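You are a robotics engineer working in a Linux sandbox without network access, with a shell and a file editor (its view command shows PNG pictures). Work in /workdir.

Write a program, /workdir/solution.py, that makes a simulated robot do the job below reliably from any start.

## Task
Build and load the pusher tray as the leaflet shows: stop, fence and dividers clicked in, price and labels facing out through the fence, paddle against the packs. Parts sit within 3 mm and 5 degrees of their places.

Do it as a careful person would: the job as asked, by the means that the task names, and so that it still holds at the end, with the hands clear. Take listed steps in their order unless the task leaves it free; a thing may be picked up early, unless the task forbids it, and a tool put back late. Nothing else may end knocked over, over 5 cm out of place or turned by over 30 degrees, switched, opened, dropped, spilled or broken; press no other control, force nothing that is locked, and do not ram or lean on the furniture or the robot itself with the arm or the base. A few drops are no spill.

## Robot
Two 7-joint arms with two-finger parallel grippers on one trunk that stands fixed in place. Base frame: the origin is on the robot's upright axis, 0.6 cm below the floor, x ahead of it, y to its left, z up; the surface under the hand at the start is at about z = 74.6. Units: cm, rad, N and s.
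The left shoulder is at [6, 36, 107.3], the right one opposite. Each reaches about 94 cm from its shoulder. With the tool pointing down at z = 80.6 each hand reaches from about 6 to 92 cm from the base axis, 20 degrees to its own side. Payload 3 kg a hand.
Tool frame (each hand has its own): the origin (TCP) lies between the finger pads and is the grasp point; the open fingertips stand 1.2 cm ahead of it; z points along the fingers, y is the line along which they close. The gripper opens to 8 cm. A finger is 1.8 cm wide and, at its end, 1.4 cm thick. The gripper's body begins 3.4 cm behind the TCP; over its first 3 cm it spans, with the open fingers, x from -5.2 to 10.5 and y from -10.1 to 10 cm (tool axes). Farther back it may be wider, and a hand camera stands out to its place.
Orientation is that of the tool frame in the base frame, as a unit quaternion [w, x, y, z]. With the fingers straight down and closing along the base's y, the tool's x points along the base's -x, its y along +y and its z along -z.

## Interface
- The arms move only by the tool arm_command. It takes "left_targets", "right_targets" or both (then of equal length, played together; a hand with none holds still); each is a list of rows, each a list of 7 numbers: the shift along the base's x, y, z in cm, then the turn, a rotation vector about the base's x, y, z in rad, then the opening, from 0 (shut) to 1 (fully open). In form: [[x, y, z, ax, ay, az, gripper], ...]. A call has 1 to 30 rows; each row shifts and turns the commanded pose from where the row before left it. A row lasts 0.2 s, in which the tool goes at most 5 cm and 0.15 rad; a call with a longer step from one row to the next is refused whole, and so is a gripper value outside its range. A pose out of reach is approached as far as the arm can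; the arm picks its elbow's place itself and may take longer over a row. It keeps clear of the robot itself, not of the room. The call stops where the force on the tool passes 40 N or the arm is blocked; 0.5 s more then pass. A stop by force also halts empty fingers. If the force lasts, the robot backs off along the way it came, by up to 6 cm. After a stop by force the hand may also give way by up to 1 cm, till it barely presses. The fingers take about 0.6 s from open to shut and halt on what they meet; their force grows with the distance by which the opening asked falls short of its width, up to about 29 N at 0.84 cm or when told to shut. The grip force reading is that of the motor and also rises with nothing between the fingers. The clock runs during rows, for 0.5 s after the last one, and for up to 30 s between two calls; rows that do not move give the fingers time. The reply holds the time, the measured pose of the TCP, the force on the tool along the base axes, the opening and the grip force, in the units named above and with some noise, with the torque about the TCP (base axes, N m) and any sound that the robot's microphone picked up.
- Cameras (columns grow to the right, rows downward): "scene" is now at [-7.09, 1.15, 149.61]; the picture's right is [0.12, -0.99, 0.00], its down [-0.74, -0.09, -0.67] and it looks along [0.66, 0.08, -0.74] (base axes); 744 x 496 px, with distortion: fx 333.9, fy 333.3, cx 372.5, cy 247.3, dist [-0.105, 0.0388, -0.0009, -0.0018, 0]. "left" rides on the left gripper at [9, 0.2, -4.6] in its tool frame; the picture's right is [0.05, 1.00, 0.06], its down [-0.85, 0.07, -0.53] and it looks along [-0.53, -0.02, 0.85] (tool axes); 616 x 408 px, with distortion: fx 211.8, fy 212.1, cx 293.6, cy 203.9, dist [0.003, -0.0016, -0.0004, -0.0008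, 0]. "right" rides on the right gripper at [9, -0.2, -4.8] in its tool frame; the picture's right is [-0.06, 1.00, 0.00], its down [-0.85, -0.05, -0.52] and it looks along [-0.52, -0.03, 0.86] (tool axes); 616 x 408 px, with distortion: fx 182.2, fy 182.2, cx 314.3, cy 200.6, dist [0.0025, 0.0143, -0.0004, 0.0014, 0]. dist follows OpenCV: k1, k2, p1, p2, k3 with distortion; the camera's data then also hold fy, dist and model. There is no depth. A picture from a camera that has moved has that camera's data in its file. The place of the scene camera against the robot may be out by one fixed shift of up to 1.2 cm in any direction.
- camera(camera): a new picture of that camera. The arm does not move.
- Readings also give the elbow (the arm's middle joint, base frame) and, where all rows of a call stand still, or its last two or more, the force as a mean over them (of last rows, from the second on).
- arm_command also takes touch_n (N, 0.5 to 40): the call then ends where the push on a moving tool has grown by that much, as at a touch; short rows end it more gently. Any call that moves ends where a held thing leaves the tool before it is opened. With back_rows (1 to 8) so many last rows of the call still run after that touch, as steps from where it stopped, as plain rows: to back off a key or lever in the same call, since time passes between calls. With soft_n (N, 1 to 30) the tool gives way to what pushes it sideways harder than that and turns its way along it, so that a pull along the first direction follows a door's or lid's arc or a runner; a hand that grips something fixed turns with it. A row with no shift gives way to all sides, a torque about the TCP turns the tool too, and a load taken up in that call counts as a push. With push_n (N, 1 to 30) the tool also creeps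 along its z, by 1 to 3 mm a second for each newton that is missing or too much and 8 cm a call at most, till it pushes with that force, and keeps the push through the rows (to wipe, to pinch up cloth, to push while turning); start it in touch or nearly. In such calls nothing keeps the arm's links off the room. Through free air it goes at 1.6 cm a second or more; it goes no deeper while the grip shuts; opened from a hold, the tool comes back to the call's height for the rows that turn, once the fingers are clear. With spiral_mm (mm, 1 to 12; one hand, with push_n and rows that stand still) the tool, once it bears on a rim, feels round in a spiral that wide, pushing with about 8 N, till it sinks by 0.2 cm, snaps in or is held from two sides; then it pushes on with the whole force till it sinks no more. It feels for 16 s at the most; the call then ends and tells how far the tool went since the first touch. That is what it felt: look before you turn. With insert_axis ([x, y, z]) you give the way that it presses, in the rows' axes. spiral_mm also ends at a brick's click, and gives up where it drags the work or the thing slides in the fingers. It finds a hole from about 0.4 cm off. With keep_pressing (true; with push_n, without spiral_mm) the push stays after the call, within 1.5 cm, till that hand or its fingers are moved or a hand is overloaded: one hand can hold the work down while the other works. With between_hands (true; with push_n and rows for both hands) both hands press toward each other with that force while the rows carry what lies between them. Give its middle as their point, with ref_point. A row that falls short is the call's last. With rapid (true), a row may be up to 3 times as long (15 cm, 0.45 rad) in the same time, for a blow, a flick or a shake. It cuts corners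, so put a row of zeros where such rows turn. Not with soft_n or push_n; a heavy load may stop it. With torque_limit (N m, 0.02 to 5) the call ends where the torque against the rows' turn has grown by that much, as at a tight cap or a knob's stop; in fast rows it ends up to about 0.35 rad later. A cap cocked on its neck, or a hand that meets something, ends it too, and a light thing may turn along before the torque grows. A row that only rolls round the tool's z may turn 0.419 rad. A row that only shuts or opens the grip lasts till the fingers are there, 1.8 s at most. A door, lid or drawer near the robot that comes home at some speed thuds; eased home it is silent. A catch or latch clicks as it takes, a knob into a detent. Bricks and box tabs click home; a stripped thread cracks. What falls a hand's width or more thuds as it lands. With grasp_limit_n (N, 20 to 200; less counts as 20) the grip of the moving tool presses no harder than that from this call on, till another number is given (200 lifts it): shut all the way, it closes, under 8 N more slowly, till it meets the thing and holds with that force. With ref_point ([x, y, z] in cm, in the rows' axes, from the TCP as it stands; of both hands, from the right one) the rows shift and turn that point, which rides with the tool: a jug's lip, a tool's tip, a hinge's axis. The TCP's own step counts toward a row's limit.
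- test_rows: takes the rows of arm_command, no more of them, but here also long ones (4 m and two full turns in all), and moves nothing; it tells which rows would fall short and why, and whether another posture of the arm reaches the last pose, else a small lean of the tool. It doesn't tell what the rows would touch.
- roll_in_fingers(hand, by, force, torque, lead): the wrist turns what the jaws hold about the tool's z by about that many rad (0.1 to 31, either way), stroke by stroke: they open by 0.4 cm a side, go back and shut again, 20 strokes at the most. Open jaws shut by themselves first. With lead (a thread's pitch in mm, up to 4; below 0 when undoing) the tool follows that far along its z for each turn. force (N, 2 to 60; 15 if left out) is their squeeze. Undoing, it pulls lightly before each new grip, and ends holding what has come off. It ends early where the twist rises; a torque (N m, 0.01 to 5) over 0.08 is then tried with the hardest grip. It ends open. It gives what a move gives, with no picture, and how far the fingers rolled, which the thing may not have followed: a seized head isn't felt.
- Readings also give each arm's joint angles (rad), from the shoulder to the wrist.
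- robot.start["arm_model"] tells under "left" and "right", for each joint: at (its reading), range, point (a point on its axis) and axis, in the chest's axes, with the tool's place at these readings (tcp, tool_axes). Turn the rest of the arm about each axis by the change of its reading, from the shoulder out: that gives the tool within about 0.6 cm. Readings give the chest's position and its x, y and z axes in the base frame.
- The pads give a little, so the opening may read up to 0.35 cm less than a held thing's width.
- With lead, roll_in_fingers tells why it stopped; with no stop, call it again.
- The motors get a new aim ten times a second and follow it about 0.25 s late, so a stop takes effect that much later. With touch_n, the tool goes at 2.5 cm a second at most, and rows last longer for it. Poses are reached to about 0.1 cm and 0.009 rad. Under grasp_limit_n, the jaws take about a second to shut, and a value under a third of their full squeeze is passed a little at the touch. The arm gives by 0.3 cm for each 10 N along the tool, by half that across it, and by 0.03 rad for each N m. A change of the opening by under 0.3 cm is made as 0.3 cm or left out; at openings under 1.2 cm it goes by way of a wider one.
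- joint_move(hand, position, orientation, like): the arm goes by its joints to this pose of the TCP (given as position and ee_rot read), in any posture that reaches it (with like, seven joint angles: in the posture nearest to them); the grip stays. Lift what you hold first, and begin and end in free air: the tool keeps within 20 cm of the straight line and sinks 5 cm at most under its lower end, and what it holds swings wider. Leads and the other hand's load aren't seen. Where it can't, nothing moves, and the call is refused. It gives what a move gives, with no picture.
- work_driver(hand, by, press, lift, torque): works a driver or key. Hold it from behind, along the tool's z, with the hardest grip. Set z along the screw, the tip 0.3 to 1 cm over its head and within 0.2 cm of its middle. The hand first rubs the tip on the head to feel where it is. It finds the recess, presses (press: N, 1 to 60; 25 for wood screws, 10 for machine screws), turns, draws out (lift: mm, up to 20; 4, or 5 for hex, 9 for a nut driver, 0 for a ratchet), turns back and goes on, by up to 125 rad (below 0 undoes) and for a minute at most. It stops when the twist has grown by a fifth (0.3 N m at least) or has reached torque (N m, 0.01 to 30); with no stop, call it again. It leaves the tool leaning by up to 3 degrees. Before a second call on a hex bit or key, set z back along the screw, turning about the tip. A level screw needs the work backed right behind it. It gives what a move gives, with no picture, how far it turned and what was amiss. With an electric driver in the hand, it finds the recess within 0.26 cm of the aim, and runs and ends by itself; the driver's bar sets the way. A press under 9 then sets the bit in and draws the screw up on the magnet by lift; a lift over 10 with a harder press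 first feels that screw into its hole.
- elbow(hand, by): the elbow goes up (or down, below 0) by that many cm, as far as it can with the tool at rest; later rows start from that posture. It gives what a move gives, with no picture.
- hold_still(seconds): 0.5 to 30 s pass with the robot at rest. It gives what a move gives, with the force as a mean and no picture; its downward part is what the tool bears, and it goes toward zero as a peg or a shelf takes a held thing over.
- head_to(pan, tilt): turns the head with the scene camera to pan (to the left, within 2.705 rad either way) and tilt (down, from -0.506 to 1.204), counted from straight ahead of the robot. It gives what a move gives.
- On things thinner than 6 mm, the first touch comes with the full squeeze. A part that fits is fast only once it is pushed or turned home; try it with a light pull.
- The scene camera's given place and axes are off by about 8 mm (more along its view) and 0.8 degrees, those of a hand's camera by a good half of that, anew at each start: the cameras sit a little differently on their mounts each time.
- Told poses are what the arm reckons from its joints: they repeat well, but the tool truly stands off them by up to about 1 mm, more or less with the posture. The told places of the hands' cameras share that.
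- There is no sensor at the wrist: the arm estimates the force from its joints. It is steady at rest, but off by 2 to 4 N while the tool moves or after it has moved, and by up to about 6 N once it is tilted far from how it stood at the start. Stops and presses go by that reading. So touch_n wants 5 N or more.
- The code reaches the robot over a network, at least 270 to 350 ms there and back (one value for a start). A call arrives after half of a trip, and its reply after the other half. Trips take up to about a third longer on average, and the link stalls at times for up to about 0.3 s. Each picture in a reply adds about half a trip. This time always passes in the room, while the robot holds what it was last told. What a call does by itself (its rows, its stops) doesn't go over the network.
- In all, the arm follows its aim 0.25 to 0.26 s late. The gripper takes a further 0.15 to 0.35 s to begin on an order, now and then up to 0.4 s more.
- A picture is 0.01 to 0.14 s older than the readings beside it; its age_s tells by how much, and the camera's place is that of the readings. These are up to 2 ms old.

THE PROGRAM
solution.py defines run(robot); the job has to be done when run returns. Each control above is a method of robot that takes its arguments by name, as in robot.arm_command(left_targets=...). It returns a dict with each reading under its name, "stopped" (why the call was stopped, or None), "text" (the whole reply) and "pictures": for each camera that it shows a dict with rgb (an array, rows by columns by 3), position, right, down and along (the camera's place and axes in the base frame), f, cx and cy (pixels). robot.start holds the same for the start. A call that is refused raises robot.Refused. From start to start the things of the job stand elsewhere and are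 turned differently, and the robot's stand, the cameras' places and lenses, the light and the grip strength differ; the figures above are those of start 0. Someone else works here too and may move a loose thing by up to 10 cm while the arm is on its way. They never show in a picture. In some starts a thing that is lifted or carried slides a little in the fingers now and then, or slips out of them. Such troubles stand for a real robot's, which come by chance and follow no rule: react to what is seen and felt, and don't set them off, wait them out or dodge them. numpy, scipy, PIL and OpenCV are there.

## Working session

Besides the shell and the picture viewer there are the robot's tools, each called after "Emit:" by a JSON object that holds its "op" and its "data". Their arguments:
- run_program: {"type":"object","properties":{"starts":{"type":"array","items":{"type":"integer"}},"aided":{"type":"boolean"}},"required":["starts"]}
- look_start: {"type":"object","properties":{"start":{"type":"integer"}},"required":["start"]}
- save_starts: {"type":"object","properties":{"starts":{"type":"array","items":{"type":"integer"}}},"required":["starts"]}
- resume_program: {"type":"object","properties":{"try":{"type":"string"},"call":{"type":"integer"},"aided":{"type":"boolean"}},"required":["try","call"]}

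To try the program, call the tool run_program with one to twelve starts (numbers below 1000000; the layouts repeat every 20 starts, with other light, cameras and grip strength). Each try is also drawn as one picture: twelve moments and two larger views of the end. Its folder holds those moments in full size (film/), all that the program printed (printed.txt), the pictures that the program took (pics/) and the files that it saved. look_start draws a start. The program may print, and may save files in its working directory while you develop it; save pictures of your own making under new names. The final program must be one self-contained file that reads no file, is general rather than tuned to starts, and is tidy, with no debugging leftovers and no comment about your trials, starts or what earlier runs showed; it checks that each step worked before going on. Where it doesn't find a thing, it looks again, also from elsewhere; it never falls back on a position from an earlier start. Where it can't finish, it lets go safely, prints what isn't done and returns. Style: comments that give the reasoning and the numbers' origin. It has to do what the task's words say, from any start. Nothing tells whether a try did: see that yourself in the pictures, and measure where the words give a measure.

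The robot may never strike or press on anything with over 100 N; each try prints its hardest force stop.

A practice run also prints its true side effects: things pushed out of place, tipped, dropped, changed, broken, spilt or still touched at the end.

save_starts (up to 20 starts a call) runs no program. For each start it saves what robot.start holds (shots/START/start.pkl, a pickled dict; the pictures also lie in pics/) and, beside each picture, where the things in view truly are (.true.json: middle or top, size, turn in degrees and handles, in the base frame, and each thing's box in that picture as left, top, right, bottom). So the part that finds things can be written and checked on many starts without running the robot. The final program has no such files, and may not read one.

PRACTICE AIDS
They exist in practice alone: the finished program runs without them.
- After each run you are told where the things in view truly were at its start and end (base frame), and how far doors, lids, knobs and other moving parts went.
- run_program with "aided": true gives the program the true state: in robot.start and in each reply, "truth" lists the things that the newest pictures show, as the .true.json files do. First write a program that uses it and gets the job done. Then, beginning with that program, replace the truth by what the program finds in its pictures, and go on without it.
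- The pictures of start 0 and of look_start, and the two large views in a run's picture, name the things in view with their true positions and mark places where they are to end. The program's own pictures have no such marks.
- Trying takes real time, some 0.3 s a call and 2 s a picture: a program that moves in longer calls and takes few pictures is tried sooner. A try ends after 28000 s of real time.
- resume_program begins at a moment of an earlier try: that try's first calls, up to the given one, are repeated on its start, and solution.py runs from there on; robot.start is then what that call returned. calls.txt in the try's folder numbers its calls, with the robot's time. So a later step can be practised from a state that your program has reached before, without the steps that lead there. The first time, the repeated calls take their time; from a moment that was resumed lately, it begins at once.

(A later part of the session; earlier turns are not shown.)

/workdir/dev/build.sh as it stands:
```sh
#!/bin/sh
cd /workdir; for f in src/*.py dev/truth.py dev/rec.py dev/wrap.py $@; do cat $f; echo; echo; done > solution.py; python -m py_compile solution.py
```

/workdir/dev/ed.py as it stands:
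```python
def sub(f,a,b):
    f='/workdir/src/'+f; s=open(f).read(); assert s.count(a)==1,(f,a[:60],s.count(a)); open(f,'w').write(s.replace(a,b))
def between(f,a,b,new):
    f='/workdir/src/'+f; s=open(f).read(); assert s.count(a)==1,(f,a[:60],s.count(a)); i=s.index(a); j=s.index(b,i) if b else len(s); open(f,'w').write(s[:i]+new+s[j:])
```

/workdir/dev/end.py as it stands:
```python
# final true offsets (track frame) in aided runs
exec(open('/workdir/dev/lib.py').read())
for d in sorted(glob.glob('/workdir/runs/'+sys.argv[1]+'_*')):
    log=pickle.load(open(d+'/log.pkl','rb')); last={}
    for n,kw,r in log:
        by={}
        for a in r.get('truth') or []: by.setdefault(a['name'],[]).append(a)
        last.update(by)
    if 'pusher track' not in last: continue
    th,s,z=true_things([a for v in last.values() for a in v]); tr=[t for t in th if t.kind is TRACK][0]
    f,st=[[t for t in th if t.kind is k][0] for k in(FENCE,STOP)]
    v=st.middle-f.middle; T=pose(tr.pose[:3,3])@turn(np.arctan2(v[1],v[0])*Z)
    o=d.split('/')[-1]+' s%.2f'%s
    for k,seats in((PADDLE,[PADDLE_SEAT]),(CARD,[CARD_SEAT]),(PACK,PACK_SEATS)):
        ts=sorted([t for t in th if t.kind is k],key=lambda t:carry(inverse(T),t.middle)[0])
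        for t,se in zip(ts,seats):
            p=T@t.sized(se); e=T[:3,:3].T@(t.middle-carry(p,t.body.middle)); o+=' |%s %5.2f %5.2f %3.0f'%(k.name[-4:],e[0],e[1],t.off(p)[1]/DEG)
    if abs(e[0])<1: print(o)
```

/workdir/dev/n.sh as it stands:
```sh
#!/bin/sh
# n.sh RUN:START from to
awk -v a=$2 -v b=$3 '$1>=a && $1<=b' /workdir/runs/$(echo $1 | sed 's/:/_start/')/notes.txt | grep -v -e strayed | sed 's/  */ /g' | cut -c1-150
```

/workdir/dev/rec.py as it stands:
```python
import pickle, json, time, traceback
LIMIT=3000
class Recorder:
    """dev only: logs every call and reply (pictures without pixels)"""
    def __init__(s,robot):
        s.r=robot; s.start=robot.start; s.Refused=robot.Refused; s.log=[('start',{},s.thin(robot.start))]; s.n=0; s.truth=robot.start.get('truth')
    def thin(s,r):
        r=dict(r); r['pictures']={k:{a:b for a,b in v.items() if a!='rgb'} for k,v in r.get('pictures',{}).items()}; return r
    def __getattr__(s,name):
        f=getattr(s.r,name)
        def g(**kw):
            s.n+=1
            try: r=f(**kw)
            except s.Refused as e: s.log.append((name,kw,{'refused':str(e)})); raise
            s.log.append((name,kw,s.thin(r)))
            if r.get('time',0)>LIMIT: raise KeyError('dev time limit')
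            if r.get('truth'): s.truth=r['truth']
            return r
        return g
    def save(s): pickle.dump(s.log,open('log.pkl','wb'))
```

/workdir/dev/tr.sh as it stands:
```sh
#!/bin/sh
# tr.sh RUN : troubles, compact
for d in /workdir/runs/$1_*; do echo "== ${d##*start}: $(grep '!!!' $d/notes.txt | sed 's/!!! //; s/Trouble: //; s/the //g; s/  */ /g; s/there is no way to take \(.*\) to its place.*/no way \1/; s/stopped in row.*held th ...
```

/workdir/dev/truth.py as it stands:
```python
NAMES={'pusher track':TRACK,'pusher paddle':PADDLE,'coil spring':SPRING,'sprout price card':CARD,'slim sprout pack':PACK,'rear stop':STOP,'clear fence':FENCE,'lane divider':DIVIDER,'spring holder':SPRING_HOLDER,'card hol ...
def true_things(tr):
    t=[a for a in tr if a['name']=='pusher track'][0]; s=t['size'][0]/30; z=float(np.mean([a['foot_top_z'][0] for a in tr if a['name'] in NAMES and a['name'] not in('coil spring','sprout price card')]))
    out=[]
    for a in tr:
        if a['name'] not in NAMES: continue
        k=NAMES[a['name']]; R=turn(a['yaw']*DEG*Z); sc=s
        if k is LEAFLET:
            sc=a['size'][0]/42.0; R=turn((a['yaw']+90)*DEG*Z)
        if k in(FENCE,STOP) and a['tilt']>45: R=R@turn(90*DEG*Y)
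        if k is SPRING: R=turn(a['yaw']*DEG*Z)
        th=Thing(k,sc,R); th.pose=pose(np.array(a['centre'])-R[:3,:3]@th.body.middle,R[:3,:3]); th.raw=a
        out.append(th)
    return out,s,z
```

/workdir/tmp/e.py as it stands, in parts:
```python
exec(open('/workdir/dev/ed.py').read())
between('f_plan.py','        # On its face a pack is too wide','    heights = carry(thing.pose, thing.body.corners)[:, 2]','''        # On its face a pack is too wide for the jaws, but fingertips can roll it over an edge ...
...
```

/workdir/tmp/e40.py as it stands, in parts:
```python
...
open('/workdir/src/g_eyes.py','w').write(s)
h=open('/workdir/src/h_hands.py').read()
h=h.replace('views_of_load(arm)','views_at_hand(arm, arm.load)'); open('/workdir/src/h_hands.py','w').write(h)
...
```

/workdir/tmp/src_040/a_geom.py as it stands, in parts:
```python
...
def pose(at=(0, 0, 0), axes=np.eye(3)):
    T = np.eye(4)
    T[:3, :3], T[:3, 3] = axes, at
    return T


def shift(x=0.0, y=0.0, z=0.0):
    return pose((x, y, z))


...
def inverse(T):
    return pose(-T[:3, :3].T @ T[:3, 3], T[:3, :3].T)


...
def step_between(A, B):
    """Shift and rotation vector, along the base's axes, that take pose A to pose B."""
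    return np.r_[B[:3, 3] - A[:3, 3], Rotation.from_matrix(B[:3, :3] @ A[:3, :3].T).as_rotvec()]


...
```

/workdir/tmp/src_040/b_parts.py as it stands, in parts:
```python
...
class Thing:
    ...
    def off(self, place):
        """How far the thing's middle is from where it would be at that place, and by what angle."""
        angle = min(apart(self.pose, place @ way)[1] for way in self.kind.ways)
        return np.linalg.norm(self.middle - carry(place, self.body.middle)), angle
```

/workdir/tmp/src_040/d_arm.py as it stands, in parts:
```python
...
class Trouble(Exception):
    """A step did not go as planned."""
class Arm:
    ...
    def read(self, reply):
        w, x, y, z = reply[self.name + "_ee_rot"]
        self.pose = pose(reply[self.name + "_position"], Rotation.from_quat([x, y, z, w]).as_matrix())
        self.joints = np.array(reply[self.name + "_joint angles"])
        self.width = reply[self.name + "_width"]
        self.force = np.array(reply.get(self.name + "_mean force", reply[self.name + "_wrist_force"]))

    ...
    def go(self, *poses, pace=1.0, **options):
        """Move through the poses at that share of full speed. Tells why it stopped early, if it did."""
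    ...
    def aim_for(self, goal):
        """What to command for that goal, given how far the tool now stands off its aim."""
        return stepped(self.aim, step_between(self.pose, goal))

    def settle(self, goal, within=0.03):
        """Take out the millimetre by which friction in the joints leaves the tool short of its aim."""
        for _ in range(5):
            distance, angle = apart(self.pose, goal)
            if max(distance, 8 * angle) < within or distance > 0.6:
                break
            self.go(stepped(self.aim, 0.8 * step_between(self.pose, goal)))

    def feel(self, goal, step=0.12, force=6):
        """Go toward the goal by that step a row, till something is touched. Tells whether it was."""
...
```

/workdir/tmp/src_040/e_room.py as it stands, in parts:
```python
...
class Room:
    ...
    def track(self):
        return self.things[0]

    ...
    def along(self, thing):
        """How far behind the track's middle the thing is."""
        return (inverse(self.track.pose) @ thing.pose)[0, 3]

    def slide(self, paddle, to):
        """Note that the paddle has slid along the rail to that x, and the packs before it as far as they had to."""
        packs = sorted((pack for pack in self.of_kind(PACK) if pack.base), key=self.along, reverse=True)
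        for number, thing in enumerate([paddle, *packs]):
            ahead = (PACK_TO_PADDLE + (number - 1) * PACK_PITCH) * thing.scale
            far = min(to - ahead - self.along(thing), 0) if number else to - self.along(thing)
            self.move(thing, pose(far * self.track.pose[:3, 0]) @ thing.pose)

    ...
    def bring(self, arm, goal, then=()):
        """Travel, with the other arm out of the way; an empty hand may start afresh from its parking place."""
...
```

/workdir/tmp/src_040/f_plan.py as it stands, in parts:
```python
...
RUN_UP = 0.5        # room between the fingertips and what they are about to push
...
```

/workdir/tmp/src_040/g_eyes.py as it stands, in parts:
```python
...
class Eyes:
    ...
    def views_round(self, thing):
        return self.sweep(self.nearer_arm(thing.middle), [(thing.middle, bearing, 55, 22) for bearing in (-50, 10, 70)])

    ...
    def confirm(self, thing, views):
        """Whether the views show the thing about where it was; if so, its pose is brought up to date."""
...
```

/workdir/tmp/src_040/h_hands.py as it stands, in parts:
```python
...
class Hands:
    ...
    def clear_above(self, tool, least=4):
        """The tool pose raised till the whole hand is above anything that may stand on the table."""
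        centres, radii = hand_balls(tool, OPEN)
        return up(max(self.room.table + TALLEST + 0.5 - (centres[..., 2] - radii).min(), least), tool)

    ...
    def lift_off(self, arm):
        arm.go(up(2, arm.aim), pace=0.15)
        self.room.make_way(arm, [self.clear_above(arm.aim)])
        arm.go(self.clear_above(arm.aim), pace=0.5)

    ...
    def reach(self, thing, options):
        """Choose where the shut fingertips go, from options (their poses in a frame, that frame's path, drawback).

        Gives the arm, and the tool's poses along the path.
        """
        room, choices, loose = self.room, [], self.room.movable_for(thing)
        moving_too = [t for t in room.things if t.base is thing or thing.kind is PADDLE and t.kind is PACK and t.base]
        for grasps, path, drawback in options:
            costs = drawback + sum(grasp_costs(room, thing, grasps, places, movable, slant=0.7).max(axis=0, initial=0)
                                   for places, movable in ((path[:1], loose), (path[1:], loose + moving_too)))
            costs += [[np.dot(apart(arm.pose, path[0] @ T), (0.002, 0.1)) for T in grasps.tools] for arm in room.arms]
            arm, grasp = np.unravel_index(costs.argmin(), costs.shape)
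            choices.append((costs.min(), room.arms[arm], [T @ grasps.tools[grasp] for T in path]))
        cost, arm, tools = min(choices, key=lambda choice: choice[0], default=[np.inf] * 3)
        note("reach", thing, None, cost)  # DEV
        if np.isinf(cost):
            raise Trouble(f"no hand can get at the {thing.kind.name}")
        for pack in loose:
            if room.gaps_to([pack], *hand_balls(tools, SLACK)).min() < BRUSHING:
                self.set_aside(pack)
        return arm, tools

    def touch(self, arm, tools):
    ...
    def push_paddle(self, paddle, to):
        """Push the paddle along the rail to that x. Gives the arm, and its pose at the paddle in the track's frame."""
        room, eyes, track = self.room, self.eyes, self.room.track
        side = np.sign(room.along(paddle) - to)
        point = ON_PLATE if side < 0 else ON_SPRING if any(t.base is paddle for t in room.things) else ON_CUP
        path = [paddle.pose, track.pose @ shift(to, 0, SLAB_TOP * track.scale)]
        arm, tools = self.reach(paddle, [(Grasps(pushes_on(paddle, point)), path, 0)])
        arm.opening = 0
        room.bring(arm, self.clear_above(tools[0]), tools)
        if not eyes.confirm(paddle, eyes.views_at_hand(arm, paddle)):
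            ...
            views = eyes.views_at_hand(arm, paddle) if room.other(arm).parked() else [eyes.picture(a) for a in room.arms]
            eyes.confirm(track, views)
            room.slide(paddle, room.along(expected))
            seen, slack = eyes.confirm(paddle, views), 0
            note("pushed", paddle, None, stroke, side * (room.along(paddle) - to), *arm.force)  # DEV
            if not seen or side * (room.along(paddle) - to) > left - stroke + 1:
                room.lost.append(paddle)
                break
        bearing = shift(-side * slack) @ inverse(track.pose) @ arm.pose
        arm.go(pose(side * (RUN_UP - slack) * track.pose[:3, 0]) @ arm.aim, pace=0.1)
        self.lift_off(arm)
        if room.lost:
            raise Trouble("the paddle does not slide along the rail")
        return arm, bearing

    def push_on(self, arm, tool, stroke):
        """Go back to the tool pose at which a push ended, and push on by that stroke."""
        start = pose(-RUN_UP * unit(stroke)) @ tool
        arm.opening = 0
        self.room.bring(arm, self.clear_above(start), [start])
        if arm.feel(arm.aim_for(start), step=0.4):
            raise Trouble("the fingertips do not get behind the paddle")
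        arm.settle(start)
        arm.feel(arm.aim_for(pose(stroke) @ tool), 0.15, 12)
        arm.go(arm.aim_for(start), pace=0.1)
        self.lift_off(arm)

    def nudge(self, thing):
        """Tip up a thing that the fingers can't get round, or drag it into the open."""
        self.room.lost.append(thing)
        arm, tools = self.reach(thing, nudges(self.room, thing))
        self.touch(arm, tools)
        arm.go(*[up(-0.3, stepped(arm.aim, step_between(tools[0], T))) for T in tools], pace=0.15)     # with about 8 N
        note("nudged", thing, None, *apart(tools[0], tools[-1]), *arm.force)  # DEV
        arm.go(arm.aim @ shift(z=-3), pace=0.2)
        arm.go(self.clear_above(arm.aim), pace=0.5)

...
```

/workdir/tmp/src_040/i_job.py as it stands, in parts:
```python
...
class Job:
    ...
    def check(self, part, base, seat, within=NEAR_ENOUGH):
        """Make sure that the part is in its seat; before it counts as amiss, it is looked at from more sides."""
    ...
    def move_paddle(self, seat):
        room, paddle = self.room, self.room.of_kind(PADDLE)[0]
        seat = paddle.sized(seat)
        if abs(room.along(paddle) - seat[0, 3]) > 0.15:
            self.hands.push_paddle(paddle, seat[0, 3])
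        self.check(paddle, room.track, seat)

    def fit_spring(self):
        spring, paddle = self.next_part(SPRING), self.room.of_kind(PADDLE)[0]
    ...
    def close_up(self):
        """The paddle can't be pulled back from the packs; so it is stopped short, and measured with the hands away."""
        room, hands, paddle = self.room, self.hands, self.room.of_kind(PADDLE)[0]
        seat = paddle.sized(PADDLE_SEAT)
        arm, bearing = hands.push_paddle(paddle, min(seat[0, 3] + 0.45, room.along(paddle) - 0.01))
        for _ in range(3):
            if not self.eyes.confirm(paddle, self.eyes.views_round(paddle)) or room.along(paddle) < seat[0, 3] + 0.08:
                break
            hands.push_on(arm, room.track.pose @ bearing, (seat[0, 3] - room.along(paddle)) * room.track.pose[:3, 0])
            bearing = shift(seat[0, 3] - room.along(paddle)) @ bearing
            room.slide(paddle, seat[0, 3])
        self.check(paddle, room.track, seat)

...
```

```bash
cd /workdir && cat > tmp/e60.py <<'E'
exec(open('dev/ed.py').read())
sub('h_hands.py','''Gives the arm, and its pose at the paddle in the track's frame."""''','''Gives the arm, and the tool's pose when it touches the paddle."""''')
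sub('h_hands.py','''        bearing = shift(-side * slack) @ inverse(track.pose) @ arm.pose
''','''        tool = pose(-side * slack * track.pose[:3, 0]) @ arm.pose
''')
sub('h_hands.py','''        return arm, bearing
''','''        return arm, tool
''')
between('h_hands.py','    def push_on(','    def nudge(','''    def push_on(self, arm, tool, way, stroke):
        """Go back to the tool pose at which a push ended, and push that way by that stroke. Gives the new such pose."""
        start = pose(-RUN_UP * way) @ tool
        arm.opening = 0
        self.room.bring(arm, self.clear_above(start), [start])
        if arm.feel(arm.aim_for(start), step=0.4):
            raise Trouble("the fingertips do not get behind the paddle")
        arm.settle(start)
        for _ in range(8):      # a move may end a millimetre too far, so each takes only a share of what is left
            left = stroke - step_between(tool, arm.pose)[:3] @ way
            if left < 0.05 or arm.feel(pose(0.65 * left * way) @ arm.aim, 0.15, 12):
                break
        tool = arm.pose
        arm.go(arm.aim_for(start), pace=0.1)
        self.lift_off(arm)
        return tool

''')
between('i_job.py','        arm, bearing = hands.push_paddle','        self.check(paddle, room.track, seat)\n\n    def inspect','''        arm, tool = hands.push_paddle(paddle, min(seat[0, 3] + 0.45, room.along(paddle) - 0.01))
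        stood = room.track.pose
        for _ in range(3):
            if not self.eyes.confirm(paddle, self.eyes.views_round(paddle)) or room.track.off(stood)[0] > 0.4:
                room.lost.append(paddle)
                raise Trouble("the paddle is not where it was")
            left = room.along(paddle) - seat[0, 3]
            if left < 0.12:
                break
            tool = hands.push_on(arm, tool, -room.track.pose[:3, 0], left)
            room.slide(paddle, seat[0, 3])
''')
E
cat dev/ed.py; python tmp/e60.py; grep -n -A22 "def close_up" src/i_job.py; grep -n -A20 "def push_on" src/h_hands.py; grep -n -A14 "def slide" src/e_room.py
```

```text
def sub(f,a,b):
    f='/workdir/src/'+f; s=open(f).read(); assert s.count(a)==1,(f,a[:60],s.count(a)); open(f,'w').write(s.replace(a,b))
def between(f,a,b,new):
    f='/workdir/src/'+f; s=open(f).read(); assert s.count(a)==1,(f,a[:60],s.count(a)); i=s.index(a); j=s.index(b,i) if b else len(s); open(f,'w').write(s[:i]+new+s[j:])
205:    def close_up(self):
206-        """The paddle can't be pulled back from the packs; so it is stopped short, and measured with the hands away."""
207-        room, hands, paddle = self.room, self.hands, self.room.of_kind(PADDLE)[0]
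208-        seat = paddle.sized(PADDLE_SEAT)
209-        arm, tool = hands.push_paddle(paddle, min(seat[0, 3] + 0.45, room.along(paddle) - 0.01))
210-        stood = room.track.pose
211-        for _ in range(3):
212-            if not self.eyes.confirm(paddle, self.eyes.views_round(paddle)) or room.track.off(stood)[0] > 0.4:
213-                room.lost.append(paddle)
214-                raise Trouble("the paddle is not where it was")
215-            left = room.along(paddle) - seat[0, 3]
216-            if left < 0.12:
217-                break
218-            tool = hands.push_on(arm, tool, -room.track.pose[:3, 0], left)
219-            room.slide(paddle, seat[0, 3])
220-        self.check(paddle, room.track, seat)
221-
222-    def inspect(self):
223-        """Look over the parts that are not clicked fast."""
224-        self.seats.update((pack, pack.sized(seat)) for pack, seat in zip(self.packs_in_lane(), PACK_SEATS))
225-        for part, seat in self.seats.items():
226-            if part.kind in (SPRING, PACK):
227-                self.check(part, part.base, seat)
319:    def push_on(self, arm, tool, way, stroke):
320-        """Go back to the tool pose at which a push ended, and push that way by that stroke. Gives the new such pose."""
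321-        start = pose(-RUN_UP * way) @ tool
322-        arm.opening = 0
323-        self.room.bring(arm, self.clear_above(start), [start])
324-        if arm.feel(arm.aim_for(start), step=0.4):
325-            raise Trouble("the fingertips do not get behind the paddle")
326-        arm.settle(start)
327-        for _ in range(8):      # a move may end a millimetre too far, so each takes only a share of what is left
328-            left = stroke - step_between(tool, arm.pose)[:3] @ way
329-            if left < 0.05 or arm.feel(pose(0.65 * left * way) @ arm.aim, 0.15, 12):
330-                break
331-        tool = arm.pose
332-        arm.go(arm.aim_for(start), pace=0.1)
333-        self.lift_off(arm)
334-        return tool
335-
336-    def nudge(self, thing):
337-        """Tip up a thing that the fingers can't get round, or drag it into the open."""
338-        self.room.lost.append(thing)
339-        arm, tools = self.reach(thing, nudges(self.room, thing))
45:    def slide(self, paddle, to):
46-        """Note that the paddle has slid along the rail to that x, and the packs before it as far as they had to."""
47-        packs = sorted((pack for pack in self.of_kind(PACK) if pack.base), key=self.along, reverse=True)
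48-        for number, thing in enumerate([paddle, *packs]):
49-            ahead = (PACK_TO_PADDLE + (number - 1) * PACK_PITCH) * thing.scale
50-            far = min(to - ahead - self.along(thing), 0) if number else to - self.along(thing)
51-            self.move(thing, pose(far * self.track.pose[:3, 0]) @ thing.pose)
52-
53-    def besides(self, thing):
54-        """All things but this one and what sits in it."""
55-        return [t for t in self.things if thing is None or thing not in (t, t.base)]
56-
57-    def movable_for(self, thing):
58-        """The packs that may be set aside to get at that thing."""
59-        return [] if self.holder(thing) or thing.kind is PACK else [pack for pack in self.of_kind(PACK) if not pack.base]
```

```bash
cd /workdir && sh dev/build.sh && df -h /workdir | tail -1 && du -sh runs
```

```text
/dev/vda        252G  6.3G   75G   8% /
4.8G	runs
```

Emit:
{"op": "run_program", "data": {"starts": [227,228,229,230,231,232,233,234,235,236,237,238], "aided": true}}

```text
start 227: the program ran to its end; ended at 1375 s after 706 calls; force stops 0; side effects: none; picture: runs/041_start227/film.png
truly, at the start (base frame, cm): pusher track middle [48.0, -9.2, 74.1], turned -93.0 degrees; pusher paddle middle [51.7, -31.0, 76.8], turned 113.0 degrees; coil spring middle [40.5, -34.7, 75.2], turned 95.0 degrees; sprout price card middle [33.4, -34.8, 76.3], turned -68.0 degrees; slim sprout pack middle [55.5, 12.9, 78.0], turned 0.0 degrees; slim sprout pack middle [49.0, 22.0, 78.0], turned 23.0 degrees; slim sprout pack middle [57.9, 34.4, 78.0], turned -110.0 degrees; rear stop middle [32.6, 16.7, 74.0], turned -120.0 degrees; clear fence middle [60.3, -40.1, 73.7], turned 97.0 degrees; lane divider middle [28.0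, -13.9, 75.9], turned -91.0 degrees; lane divider middle [32.4, -4.5, 75.9], turned -92.0 degrees; spring holder middle [40.5, -34.7, 74.0], turned -85.0 degrees; card holder middle [33.2, -34.8, 74.0], turned -68.0 degrees; leaflet middle [71.5, -5.4, 85.5], turned -92.0 degrees
truly, at the end (base frame, cm): pusher track middle [48.0, -9.0, 74.1], turned -93.0 degrees; pusher paddle middle [47.9, -12.4, 78.1], turned -92.0 degrees; coil spring middle [47.9, -13.2, 77.0], turned 88.0 degrees; sprout price card middle [48.7, 5.2, 78.0], turned 177.0 degrees; slim sprout pack middle [48.5, 2.3, 80.0], turned 177.0 degrees; slim sprout pack middle [48.0, -7.5, 80.0], turned 178.0 degrees; slim sprout pack middle [48.2, -2.8, 80.0], turned 178.0 degrees; rear stop middle [47.4, -21.1, 75.5], turned -93.0 degrees; clear fence middle [48.8, 5.2, 76.0], turned -93.0 degrees; lane divider middle [42.5, -7.4, 76.6], turned -93.0 degrees; lane divider middle [53.7, -8.0, 76.6], turned -93.0 degrees; plum middle [43.5, 85.4, 76.1], turned -10.0 degrees; plum middle [50.3, 85.4, 76.1], turned 81.0 degrees
The tray is built and loaded.

start 228: the program ran to its end; ended at 1327 s after 677 calls; force stops 0; side effects: none; picture: runs/041_start228/film.png
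truly, at the start (base frame, cm): pusher track middle [51.4, 3.5, 74.0], turned -93.0 degrees; pusher paddle middle [60.3, -15.4, 76.4], turned -35.0 degrees; coil spring middle [50.5, -25.3, 74.9], turned 88.0 degrees; sprout price card middle [39.4, -25.3, 75.9], turned -120.0 degrees; slim sprout pack middle [74.4, 28.4, 77.5], turned 124.0 degrees; slim sprout pack middle [53.6, 25.0, 77.5], turned 88.0 degrees; slim sprout pack middle [60.0, 40.9, 77.5], turned 44.0 degrees; rear stop middle [38.9, 28.1, 73.8], turned 40.0 degrees; clear fence middle [58.1, -42.2, 73.6], turned 41.0 degrees; lane divider middle [34.5, 5.6, 75.6], turned -101.0 degrees; lane divider middle [39.8, 1.1, 75.6], turned -83.0 degrees; spring holder middle [50.5, -25.3, 73.8], turned -92.0 degrees; card holder middle [39.2, -25.2, 73.8], turned -120.0 degrees; leaflet middle [82.3, -3.4, 86.7], turned -98.0 degrees
truly, at the end (base frame, cm): pusher track middle [51.4, 3.7, 74.0], turned -93.0 degrees; pusher paddle middle [51.3, 0.5, 77.5], turned -93.0 degrees; coil spring middle [51.3, -0.1, 76.6], turned 87.0 degrees; sprout price card middle [52.0, 16.6, 77.5], turned 177.0 degrees; slim sprout pack middle [51.4, 5.1, 79.3], turned 177.0 degrees; slim sprout pack middle [52.0, 13.9, 79.3], turned 177.0 degrees; slim sprout pack middle [51.6, 9.4, 79.3], turned 177.0 degrees; rear stop middle [50.9, -7.3, 75.2], turned -93.0 degrees; clear fence middle [52.0, 16.6, 75.7], turned 88.0 degrees; lane divider middle [46.4, 5.1, 76.2], turned -93.0 degrees; lane divider middle [56.5, 4.6, 76.2], turned 87.0 degrees
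The tray is built and loaded.

start 229: the program ran to its end; ended at 1316 s after 696 calls; force stops 0; side effects: none; picture: runs/041_start229/film.png
truly, at the start (base frame, cm): pusher track middle [55.8, 5.5, 74.5], turned 80.0 degrees; pusher paddle middle [32.6, -15.1, 77.2], turned -15.0 degrees; coil spring middle [43.6, -21.5, 75.5], turned 60.0 degrees; sprout price card middle [63.3, 40.9, 76.7], turned 17.0 degrees; slim sprout pack middle [80.0, 27.9, 78.5], turned -164.0 degrees; slim sprout pack middle [66.5, 28.0, 78.5], turned -90.0 degrees; slim sprout pack middle [57.4, -22.5, 78.5], turned -48.0 degrees; rear stop middle [46.3, 33.4, 74.3], turned -156.0 degrees; clear fence middle [53.8, -35.2, 74.1], turned -131.0 degrees; lane divider middle [35.9, 15.3, 76.3], turned -99.0 degrees; lane divider middle [43.2, 11.3, 76.3], turned -103.0 degrees; spring holder middle [43.6, -21.5, 74.3], turned -120.0 degrees; leaflet middle [78.6, -7.2, 87.0], turned -100.0 degrees; card holder middle [63.3, 40.8, 74.3], turned 17.0 degrees
truly, at the end (base frame, cm): pusher track middle [55.7, 5.2, 74.5], turned 80.0 degrees; pusher paddle middle [56.4, 8.7, 78.5], turned 80.0 degrees; coil spring middle [56.5, 9.5, 77.4], turned 80.0 degrees; sprout price card middle [53.2, -9.1, 78.4], turned -10.0 degrees; slim sprout pack middle [55.5, 3.7, 80.5], turned -10.0 degrees; slim sprout pack middle [54.7, -1.1, 80.5], turned -10.0 degrees; slim sprout pack middle [53.8, -6.1, 80.5], turned -10.0 degrees; rear stop middle [57.9, 17.5, 75.9], turned 80.0 degrees; clear fence middle [53.2, -9.2, 76.4], turned 80.0 degrees; lane divider middle [61.1, 3.0, 76.9], turned -100.0 degrees; lane divider middle [49.9, 5.0, 76.9], turned -100.0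 degrees; lemon name plate middle [38.9, -91.7, 79.1], turned -100.0 degrees; kiwi name plate middle [43.8, -92.6, 80.2], turned -100.0 degrees; lime name plate middle [34.1, -90.9, 78.0], turned -100.0 degrees; avocado name plate middle [29.2, -90.0, 76.9], turned -100.0 degrees
The tray is built and loaded.

start 230: the program ran to its end; ended at 1320 s after 697 calls; force stops 0; side effects: none; picture: runs/041_start230/film.png
truly, at the start (base frame, cm): pusher track middle [64.5, 7.7, 75.4], turned -86.0 degrees; pusher paddle middle [77.0, 27.0, 77.9], turned 5.0 degrees; coil spring middle [63.4, -25.2, 76.4], turned 84.0 degrees; sprout price card middle [62.9, 33.8, 77.4], turned -137.0 degrees; slim sprout pack middle [73.0, -17.0, 79.0], turned -135.0 degrees; slim sprout pack middle [55.7, 45.7, 79.0], turned -133.0 degrees; slim sprout pack middle [54.8, -19.0, 79.0], turned -65.0 degrees; rear stop middle [74.1, -36.8, 75.3], turned -112.0 degrees; clear fence middle [46.6, 23.4, 75.1], turned 100.0 degrees; lane divider middle [50.2, -2.9, 77.1], turned -97.0 degrees; lane divider middle [54.7, 3.0, 77.1], turned -89.0 degrees; spring holder middle [63.4, -25.2, 75.3], turned -96.0 degrees; card holder middle [63.0, 33.7, 75.3], turned -137.0 degrees; leaflet middle [94.2, 14.8, 87.2], turned -82.0 degrees
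truly, at the end (base frame, cm): pusher track middle [64.8, 7.9, 75.4], turned -86.0 degrees; pusher paddle middle [65.1, 4.6, 79.1], turned -86.0 degrees; coil spring middle [65.2, 3.9, 78.1], turned 94.0 degrees; sprout price card middle [63.9, 21.0, 79.0], turned -176.0 degrees; slim sprout pack middle [64.0, 18.3, 80.9], turned -176.0 degrees; slim sprout pack middle [64.5, 13.5, 80.9], turned -176.0 degrees; slim sprout pack middle [64.7, 9.1, 80.9], turned -176.0 degrees; rear stop middle [65.7, -3.3, 76.7], turned 94.0 degrees; clear fence middle [63.8, 21.0, 77.2], turned -86.0 degrees; lane divider middle [59.6, 8.7, 77.7], turned -86.0 degrees; lane divider middle [69.9, 9.5, 77.7], turned -86.0 degrees
The tray is built and loaded.

start 231: the program ran to its end; ended at 1404 s after 706 calls; force stops 0; side effects: none; picture: runs/041_start231/film.png
truly, at the start (base frame, cm): pusher track middle [64.2, -1.2, 74.5], turned -101.0 degrees; pusher paddle middle [36.1, -26.1, 77.2], turned -13.0 degrees; coil spring middle [48.1, -29.2, 75.6], turned 83.0 degrees; sprout price card middle [60.6, -26.5, 76.7], turned 109.0 degrees; slim sprout pack middle [80.8, 18.7, 78.4], turned -140.0 degrees; slim sprout pack middle [54.5, 27.8, 78.4], turned 115.0 degrees; slim sprout pack middle [71.9, 27.4, 78.4], turned -111.0 degrees; rear stop middle [59.3, -41.2, 74.3], turned -169.0 degrees; clear fence middle [51.2, 10.1, 74.1], turned -13.0 degrees; lane divider middle [41.0, 3.9, 76.3], turned -98.0 degrees; lane divider middle [45.7, -11.3, 76.3], turned -105.0 degrees; card holder middle [60.7, -26.4, 74.3], turned 109.0 degrees; spring holder middle [48.1, -29.2, 74.3], turned -94.0 degrees; leaflet middle [88.0, -14.5, 85.9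], turned -111.0 degrees
truly, at the end (base frame, cm): pusher track middle [64.3, -0.9, 74.5], turned -101.0 degrees; pusher paddle middle [63.6, -4.3, 78.5], turned -101.0 degrees; coil spring middle [63.4, -5.1, 77.4], turned 79.0 degrees; sprout price card middle [66.9, 13.3, 78.4], turned 169.0 degrees; slim sprout pack middle [66.3, 10.3, 80.5], turned 169.0 degrees; slim sprout pack middle [64.5, 0.6, 80.5], turned 169.0 degrees; slim sprout pack middle [65.5, 5.3, 80.5], turned 169.0 degrees; rear stop middle [62.0, -13.0, 75.9], turned -101.0 degrees; clear fence middle [67.0, 13.2, 76.4], turned 79.0 degrees; lane divider middle [59.0, 1.4, 76.9], turned -101.0 degrees; lane divider middle [70.0, -0.7, 76.9], turned -101.0 degrees
The tray is built and loaded.

start 232: the program ran to its end; ended at 1312 s after 692 calls; force stops 0; side effects: none; picture: runs/041_start232/film.png
truly, at the start (base frame, cm): pusher track middle [54.5, -18.4, 75.7], turned -91.0 degrees; pusher paddle middle [59.2, -43.0, 78.3], turned -164.0 degrees; coil spring middle [47.5, -44.7, 76.7], turned 80.0 degrees; sprout price card middle [83.2, 9.3, 77.8], turned 171.0 degrees; slim sprout pack middle [59.7, 3.1, 79.4], turned 95.0 degrees; slim sprout pack middle [39.6, -33.7, 79.4], turned 82.0 degrees; slim sprout pack middle [59.4, 16.1, 79.4], turned 125.0 degrees; rear stop middle [41.6, 11.1, 75.5], turned -160.0 degrees; clear fence middle [54.6, -55.8, 75.3], turned -158.0 degrees; lane divider middle [36.3, -11.7, 77.4], turned -87.0 degrees; lane divider middle [40.1, -9.5, 77.4], turned -84.0 degrees; spring holder middle [47.5, -44.7, 75.5], turned -100.0 degrees; leaflet middle [80.3, -23.8, 88.9], turned -101.0 degrees
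truly, at the end (base frame, cm): pusher track middle [54.5, -18.1, 75.7], turned -91.0 degrees; pusher paddle middle [54.5, -21.5, 79.4], turned -92.0 degrees; coil spring middle [54.4, -22.1, 78.4], turned -92.0 degrees; sprout price card middle [54.7, -4.5, 79.4], turned 179.0 degrees; slim sprout pack middle [54.6, -7.4, 81.3], turned 179.0 degrees; slim sprout pack middle [54.6, -16.7, 81.3], turned 178.0 degrees; slim sprout pack middle [54.6, -12.2, 81.3], turned 178.0 degrees; rear stop middle [54.4, -29.8, 77.0], turned -91.0 degrees; clear fence middle [54.7, -4.5, 77.5], turned -91.0 degrees; lane divider middle [49.2, -16.9, 78.0], turned -91.0 degrees; lane divider middle [59.8, -17.0, 78.0], turned -91.0 degrees; spring holder middle [47.5, -44.7, 75.5], turned -100.0 degrees; plum middle [58.1, 76.8, 77.7], turned -16.0 degrees; plum middle [64.9, 76.0, 77.7], turned 75.0 degrees
The tray is built and loaded.

start 233: the program ran to its end; ended at 1573 s after 822 calls; force stops 0; side effects: none; picture: runs/041_start233/film.png
truly, at the start (base frame, cm): pusher track middle [51.9, -7.4, 74.9], turned -71.0 degrees; pusher paddle middle [60.7, 29.2, 77.4], turned -15.0 degrees; coil spring middle [44.5, -32.1, 75.8], turned 70.0 degrees; sprout price card middle [64.9, 20.6, 76.9], turned 26.0 degrees; slim sprout pack middle [34.9, -38.0, 78.4], turned -91.0 degrees; slim sprout pack middle [54.4, 13.8, 78.4], turned -53.0 degrees; slim sprout pack middle [63.8, -39.3, 78.4], turned -97.0 degrees; rear stop middle [43.8, 21.9, 74.7], turned -109.0 degrees; clear fence middle [41.5, -45.5, 74.5], turned 84.0 degrees; lane divider middle [33.0, -3.8, 76.5], turned -95.0 degrees; lane divider middle [38.9, -13.8, 76.5], turned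 -81.0 degrees; spring holder middle [44.5, -32.1, 74.7], turned -108.0 degrees; leaflet middle [80.5, -16.0, 86.7], turned -102.0 degrees; card holder middle [64.9, 20.7, 74.7], turned 26.0 degrees
truly, at the end (base frame, cm): pusher track middle [51.7, -6.9, 74.9], turned -71.0 degrees; pusher paddle middle [52.8, -9.9, 78.5], turned -70.0 degrees; coil spring middle [53.0, -10.5, 77.5], turned 110.0 degrees; sprout price card middle [47.4, 5.4, 78.4], turned -160.0 degrees; slim sprout pack middle [49.8, -1.5, 80.3], turned -160.0 degrees; slim sprout pack middle [48.3, 2.7, 80.3], turned -161.0 degrees; slim sprout pack middle [51.2, -5.6, 80.3], turned -160.0 degrees; rear stop middle [55.4, -17.4, 76.1], turned -71.0 degrees; clear fence middle [47.5, 5.3, 76.6], turned -70.0 degrees; lane divider middle [46.6, -7.6, 77.1], turned -71.0 degrees; lane divider middle [56.2, -4.2, 77.1], turned -71.0 degrees; plum middle [51.6, 84.2, 77.0], turned -12.0 degrees; plum middle [58.4, 83.8, 77.0], turned 78.0 degrees
The tray is built and loaded.

start 234: the program ran to its end; ended at 1203 s after 634 calls; force stops 0; side effects: none; picture: runs/041_start234/film.png
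truly, at the start (base frame, cm): pusher track middle [60.6, 3.8, 75.7], turned -94.0 degrees; pusher paddle middle [66.4, 32.3, 78.4], turned -5.0 degrees; coil spring middle [51.7, -30.4, 76.7], turned 69.0 degrees; sprout price card middle [90.8, 24.9, 77.9], turned 69.0 degrees; slim sprout pack middle [39.9, -21.8, 79.6], turned -85.0 degrees; slim sprout pack middle [67.4, -26.7, 79.6], turned -31.0 degrees; slim sprout pack middle [59.9, 45.9, 79.6], turned -16.0 degrees; rear stop middle [51.2, 33.3, 75.5], turned -141.0 degrees; clear fence middle [58.7, -36.5, 75.3], turned -72.0 degrees; lane divider middle [44.1, 4.8, 77.5], turned -104.0 degrees; lane divider middle [48.3, -1.7, 77.5], turned -98.0 degrees; spring holder middle [51.7, -30.4, 75.5], turned -111.0 degrees; card holder middle [91.0, 24.8, 75.5], turned 69.0 degrees; leaflet middle [87.1, -13.2, 88.2], turned -103.0 degrees
truly, at the end (base frame, cm): pusher track middle [60.6, 3.9, 75.7], turned -94.0 degrees; pusher paddle middle [60.3, 0.4, 79.7], turned -94.0 degrees; coil spring middle [60.3, -0.4, 78.6], turned -94.0 degrees; sprout price card middle [61.7, 18.2, 79.6], turned 175.0 degrees; slim sprout pack middle [60.7, 5.4, 81.6], turned 176.0 degrees; slim sprout pack middle [61.4, 15.2, 81.6], turned 176.0 degrees; slim sprout pack middle [61.1, 10.2, 81.6], turned 176.0 degrees; rear stop middle [59.7, -8.3, 77.1], turned -94.0 degrees; clear fence middle [61.7, 18.2, 77.6], turned -94.0 degrees; lane divider middle [55.1, 5.6, 78.1], turned -94.0 degrees; lane divider middle [66.3, 4.8, 78.1], turned -94.0 degrees
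The tray is built and loaded.

start 235: the program ran to its end; ended at 1253 s after 655 calls; force stops 0; side effects: none; picture: runs/041_start235/film.png
truly, at the start (base frame, cm): pusher track middle [52.3, 8.5, 75.1], turned -82.0 degrees; pusher paddle middle [60.7, 31.5, 77.9], turned -137.0 degrees; coil spring middle [45.9, -20.4, 76.2], turned 94.0 degrees; sprout price card middle [35.5, -20.1, 77.4], turned -75.0 degrees; slim sprout pack middle [61.4, -19.2, 79.2], turned -105.0 degrees; slim sprout pack middle [35.2, 42.3, 79.2], turned -23.0 degrees; slim sprout pack middle [60.1, 49.3, 79.2], turned -78.0 degrees; rear stop middle [45.2, -35.0, 75.0], turned -54.0 degrees; clear fence middle [43.8, 29.2, 74.7], turned -55.0 degrees; lane divider middle [31.9, 6.4, 77.0], turned -72.0 degrees; lane divider middle [38.2, -0.2, 77.0], turned -88.0 degrees; spring holder middle [45.9, -20.4, 75.0], turned -86.0 degrees; card holder middle [35.4, -20.1, 75.0], turned -75.0 degrees; leaflet middle [75.6, 4.1, 88.2], turned -84.0 degrees
truly, at the end (base frame, cm): pusher track middle [52.2, 8.8, 75.1], turned -83.0 degrees; pusher paddle middle [52.7, 5.2, 79.2], turned -83.0 degrees; coil spring middle [52.8, 4.5, 78.1], turned 97.0 degrees; sprout price card middle [50.3, 23.3, 79.1], turned -173.0 degrees; slim sprout pack middle [50.7, 20.3, 81.2], turned -173.0 degrees; slim sprout pack middle [52.0, 10.3, 81.2], turned -173.0 degrees; slim sprout pack middle [51.3, 15.1, 81.2], turned -173.0 degrees; rear stop middle [53.8, -3.6, 76.6], turned -83.0 degrees; clear fence middle [50.4, 23.4, 77.1], turned -83.0 degrees; lane divider middle [46.4, 9.4, 77.6], turned -83.0 degrees; lane divider middle [57.8, 10.8, 77.6], turned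 -83.0 degrees
The tray is built and loaded.

start 236: the program ran to its end; ended at 1288 s after 695 calls; force stops 0; side effects: none; picture: runs/041_start236/film.png
truly, at the start (base frame, cm): pusher track middle [62.3, -0.7, 75.8], turned -62.0 degrees; pusher paddle middle [49.2, -31.1, 78.5], turned 31.0 degrees; coil spring middle [63.9, -35.8, 76.9], turned 94.0 degrees; sprout price card middle [61.5, 22.2, 78.0], turned -9.0 degrees; slim sprout pack middle [80.5, -24.6, 79.6], turned 19.0 degrees; slim sprout pack middle [52.3, 25.9, 79.6], turned -80.0 degrees; slim sprout pack middle [63.5, 45.9, 79.6], turned -139.0 degrees; rear stop middle [41.9, 23.6, 75.7], turned -57.0 degrees; clear fence middle [75.8, -35.5, 75.5], turned -37.0 degrees; lane divider middle [47.0, -13.3, 77.6], turned -90.0 degrees; lane divider middle [52.8, -7.4, 77.6], turned -76.0 degrees; spring holder middle [63.9, -35.8, 75.7], turned -86.0 degrees; leaflet middle [85.4, 8.1, 88.6], turned -76.0 degrees; card holder middle [61.5, 22.1, 75.7], turned -9.0 degrees
truly, at the end (base frame, cm): pusher track middle [62.3, -0.2, 75.8], turned -62.0 degrees; pusher paddle middle [63.9, -3.2, 79.7], turned -63.0 degrees; coil spring middle [64.2, -3.8, 78.7], turned 117.0 degrees; sprout price card middle [55.9, 11.9, 79.6], turned -152.0 degrees; slim sprout pack middle [57.2, 9.3, 81.5], turned -152.0 degrees; slim sprout pack middle [61.7, 1.1, 81.5], turned -153.0 degrees; slim sprout pack middle [59.5, 5.1, 81.5], turned -153.0 degrees; rear stop middle [67.8, -10.6, 77.2], turned -62.0 degrees; clear fence middle [55.8, 11.9, 77.7], turned -62.0 degrees; lane divider middle [57.0, -1.7, 78.2], turned -62.0 degrees; lane divider middle [66.5,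 3.3, 78.2], turned 118.0 degrees; plum middle [34.0, 84.1, 77.9], turned 5.0 degrees; plum middle [40.6, 85.8, 77.9], turned 96.0 degrees; plum middle [38.9, 92.4, 77.9], turned -101.0 degrees
The tray is built and loaded.

start 237: the program ran to its end; ended at 673 s after 188 calls; force stops 0; side effects: none; picture: runs/041_start237/film.png
truly, at the start (base frame, cm): pusher track middle [73.2, -13.0, 75.1], turned 76.0 degrees; pusher paddle middle [86.7, 16.7, 77.6], turned -80.0 degrees; coil spring middle [59.2, -35.1, 76.0], turned 48.0 degrees; sprout price card middle [50.3, -30.5, 77.1], turned -79.0 degrees; slim sprout pack middle [65.9, -42.2, 78.7], turned -143.0 degrees; slim sprout pack middle [72.6, 12.3, 78.7], turned -96.0 degrees; slim sprout pack middle [78.2, 35.2, 78.7], turned 133.0 degrees; rear stop middle [53.5, -57.7, 74.9], turned -96.0 degrees; clear fence middle [61.5, 9.0, 74.7], turned -21.0 degrees; lane divider middle [52.7, -11.6, 76.7], turned -93.0 degrees; lane divider middle [59.2, -10.4, 76.7], turned -83.0 degrees; card holder middle [50.1, -30.5, 74.9], turned -79.0 degrees; spring holder middle [59.2, -35.1, 74.9], turned -132.0 degrees
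truly, at the end (base frame, cm): pusher track middle [73.2, -13.0, 75.1], turned 76.0 degrees; pusher paddle middle [84.3, -1.5, 75.1], turned 105.0 degrees; coil spring middle [59.2, -35.1, 76.0], turned 48.0 degrees; sprout price card middle [50.3, -30.5, 77.1], turned -79.0 degrees; slim sprout pack middle [65.9, -42.2, 78.7], turned -143.0 degrees; slim sprout pack middle [72.6, 12.3, 78.7], turned -96.0 degrees; slim sprout pack middle [78.2, 35.2, 78.7], turned 133.0 degrees; rear stop middle [53.5, -57.7, 74.9], turned -96.0 degrees; clear fence middle [61.5, 9.0, 74.7], turned -21.0 degrees; lane divider middle [52.7, -11.6, 76.7], turned -93.0 degrees; lane divider middle [59.2, -10.4, 76.7], turned -83.0 degrees
Not done: slide the paddle on; put the spring in; click the fence in; click the stop in; p

start 238: the program ran to its end; ended at 1793 s after 954 calls; force stops 0; side effects: none; picture: runs/041_start238/film.png
truly, at the start (base frame, cm): pusher track middle [76.4, -10.8, 75.7], turned 79.0 degrees; pusher paddle middle [72.6, -30.1, 78.3], turned -110.0 degrees; coil spring middle [59.7, -36.6, 76.7], turned -132.0 degrees; sprout price card middle [80.8, 20.6, 77.8], turned -34.0 degrees; slim sprout pack middle [53.5, -30.1, 79.5], turned -104.0 degrees; slim sprout pack middle [70.8, 9.1, 79.5], turned 16.0 degrees; slim sprout pack middle [78.6, 32.6, 79.5], turned 0.0 degrees; rear stop middle [68.8, 23.9, 75.5], turned 115.0 degrees; clear fence middle [70.6, -42.9, 75.3], turned 62.0 degrees; lane divider middle [65.5, -8.6, 77.4], turned -110.0 degrees; lane divider middle [53.9, -4.1, 77.4], turned -113.0 degrees; spring holder middle [59.7, -36.6, 75.5], turned -129.0 degrees; card holder middle [80.7, 20.5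, 75.5], turned -34.0 degrees
truly, at the end (base frame, cm): pusher track middle [76.4, -11.0, 75.7], turned 79.0 degrees; pusher paddle middle [77.1, -7.6, 79.5], turned 79.0 degrees; coil spring middle [77.3, -7.0, 78.5], turned -101.0 degrees; sprout price card middle [73.7, -24.6, 79.5], turned -11.0 degrees; slim sprout pack middle [75.2, -16.9, 81.5], turned -11.0 degrees; slim sprout pack middle [74.4, -21.7, 81.5], turned -11.0 degrees; slim sprout pack middle [76.0, -12.3, 81.5], turned -11.0 degrees; rear stop middle [78.7, 0.6, 77.1], turned 79.0 degrees; clear fence middle [73.7, -24.6, 77.6], turned 79.0 degrees; lane divider middle [70.8, -11.1, 78.1], turned -101.0 degrees; lane divider middle [81.5, -13.2, 78.1], turned -101.0 degrees
The tray is built and loaded.
```

```bash
cd /workdir && sh dev/tr.sh 041 150 | cut -c1-420; python dev/end.py 041; cp -r src tmp/src_041; sh dev/n.sh 041:237 40 150 | grep -v "search\|track " | head -40
```

```text
== 227:  59 stopped (right hand): held thing left tool; commanded pose is now measured one; 113 paddle does not slide along rail; 527 pack is not in its seat; 672 The tray is built and loaded.
== 228:  247 left arm fell short; 643 The tray is built and loaded.
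== 229:  151 REAL DROP; 661 The tray is built and loaded.
== 230:  318 price card does not go into its seat; 327 right arm fell short; 330 right arm fell short; 454 left arm fell short; 661 The tray is built and loaded.
== 231:  518 stopped (left hand): held thing left tool; commanded pose is now measured one; 671 The tray is built and loaded.
== 232:  113 paddle is not in its seat; 205 REAL DROP; 658 The tray is built and loaded.
== 233:  274 fingers missed stop; 616 pack is not in its seat; 663 pack is not in its seat; 664 no hand can get at pack; 673 no hand can get at pack; 681 no hand can get at pack; 784 The tray is built and loaded.
== 234:  315 right arm fell short; 603 The tray is built and loaded.
== 235:  341 divider does not go into its seat; 624 The tray is built and loaded.
== 236:  488 pack is not in its seat; 661 The tray is built and loaded.
== 237:  59 stopped (left hand): held thing left tool; commanded pose is now measured one; 70 no hand can get at paddle; 81 no hand can get at paddle; 89 no hand can get at paddle; 97 no hand can get at paddle; 105 no hand can get at paddle; 113 no hand can get at paddle; 121 no hand can get at paddle; 129 no hand can get at paddle; 137 no hand can get at paddle; 145 no hand can get at paddle; 153 no hand can get at 
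== 238:  92 left arm fell short; 107 paddle does not slide along rail; 158 paddle is not where it was; 216 left arm fell short; 226 pack does not sit in fingers as planned; 904 The tray is built and loaded.
041_start227 s1.03 |ddle -0.05  0.08   1 |card -0.00 -0.06   0 |pack -0.14 -0.10   0 |pack  0.03 -0.13   1 |pack -0.11 -0.08   1
041_start228 s0.94 |ddle  0.06  0.05   0 |card  0.01  0.01   0 |pack -0.05  0.13   0 |pack -0.04 -0.06   0 |pack -0.13 -0.06   0
041_start229 s1.06 |ddle  0.02 -0.08   0 |card  0.11 -0.02   0 |pack  0.04 -0.09   0 |pack  0.04 -0.11   0 |pack -0.08 -0.06   0
041_start230 s0.95 |ddle  0.12  0.04   0 |card  0.03  0.12   0 |pack -0.09  0.01   0 |pack  0.16  0.14   0 |pack  0.08 -0.01   0
041_start231 s1.04 |ddle -0.01 -0.05   0 |card -0.08 -0.11   0 |pack -0.09 -0.13   0 |pack -0.02  0.02   0 |pack -0.11 -0.08   0
041_start232 s0.99 |ddle  0.09  0.04   1 |card  0.01  0.04   0 |pack  0.00 -0.03   0 |pack  0.07  0.03   1 |pack -0.07  0.08   1
041_start233 s0.94 |ddle  0.03  0.05   1 |card -0.01 -0.02   1 |pack  0.05 -0.06   0 |pack -0.02 -0.02   1 |pack -0.12 -0.04   1
041_start234 s1.04 |ddle  0.03 -0.04   0 |card  0.01  0.02   1 |pack -0.04 -0.05   0 |pack -0.03  0.02   0 |pack -0.10 -0.01   0
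041_start235 s1.06 |ddle  0.07  0.05   0 |card  0.05 -0.07   0 |pack -0.06 -0.05   0 |pack  0.07 -0.11   0 |pack -0.08 -0.01   0
041_start236 s0.99 |ddle  0.07  0.00   1 |card  0.02  0.05   0 |pack -0.00 -0.03   0 |pack  0.02  0.02   1 |pack -0.09  0.08   1
041_start238 s1.00 |ddle  0.11 -0.02   0 |card -0.02  0.00   0 |pack  0.00 -0.12   0 |pack  0.05  0.03   0 |pack  0.00  0.14   0
 45 84 survey 
 45 84 STEP fit_paddle 50.29
 45 84 plan paddle 4.53 1.00 0.00 0.00
 49 122 confirm paddle sup 0.76 moved 0.15 0.2 err(-0.10 0.02 -0.06|0 t0) 0.84 0.00
 51 126 confirm paddle sup 0.82 moved 0.02 0.2 err(-0.09 0.01 -0.07|0 t0) 0.88 0.00
 55 134 grip paddle 0.00 0.37 0.38 -0.02 -0.02 0.06
 59 !!! Trouble: stopped (left hand): the held thing left the tool; the commanded pose is now the measured one
 70 157 reach paddle inf
 70 !!! Trouble: no hand can get at the paddle
 81 192 reach paddle inf
 81 !!! Trouble: no hand can get at the paddle
 89 225 reach paddle inf
 89 !!! Trouble: no hand can get at the paddle
 97 262 reach paddle inf
 97 !!! Trouble: no hand can get at the paddle
 105 294 reach paddle inf
 105 !!! Trouble: no hand can get at the paddle
 113 327 reach paddle inf
 113 !!! Trouble: no hand can get at the paddle
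 121 363 reach paddle inf
 121 !!! Trouble: no hand can get at the paddle
 129 398 reach paddle inf
 129 !!! Trouble: no hand can get at the paddle
 137 431 reach paddle inf
 137 !!! Trouble: no hand can get at the paddle
 145 467 reach paddle inf
 145 !!! Trouble: no hand can get at the paddle
```

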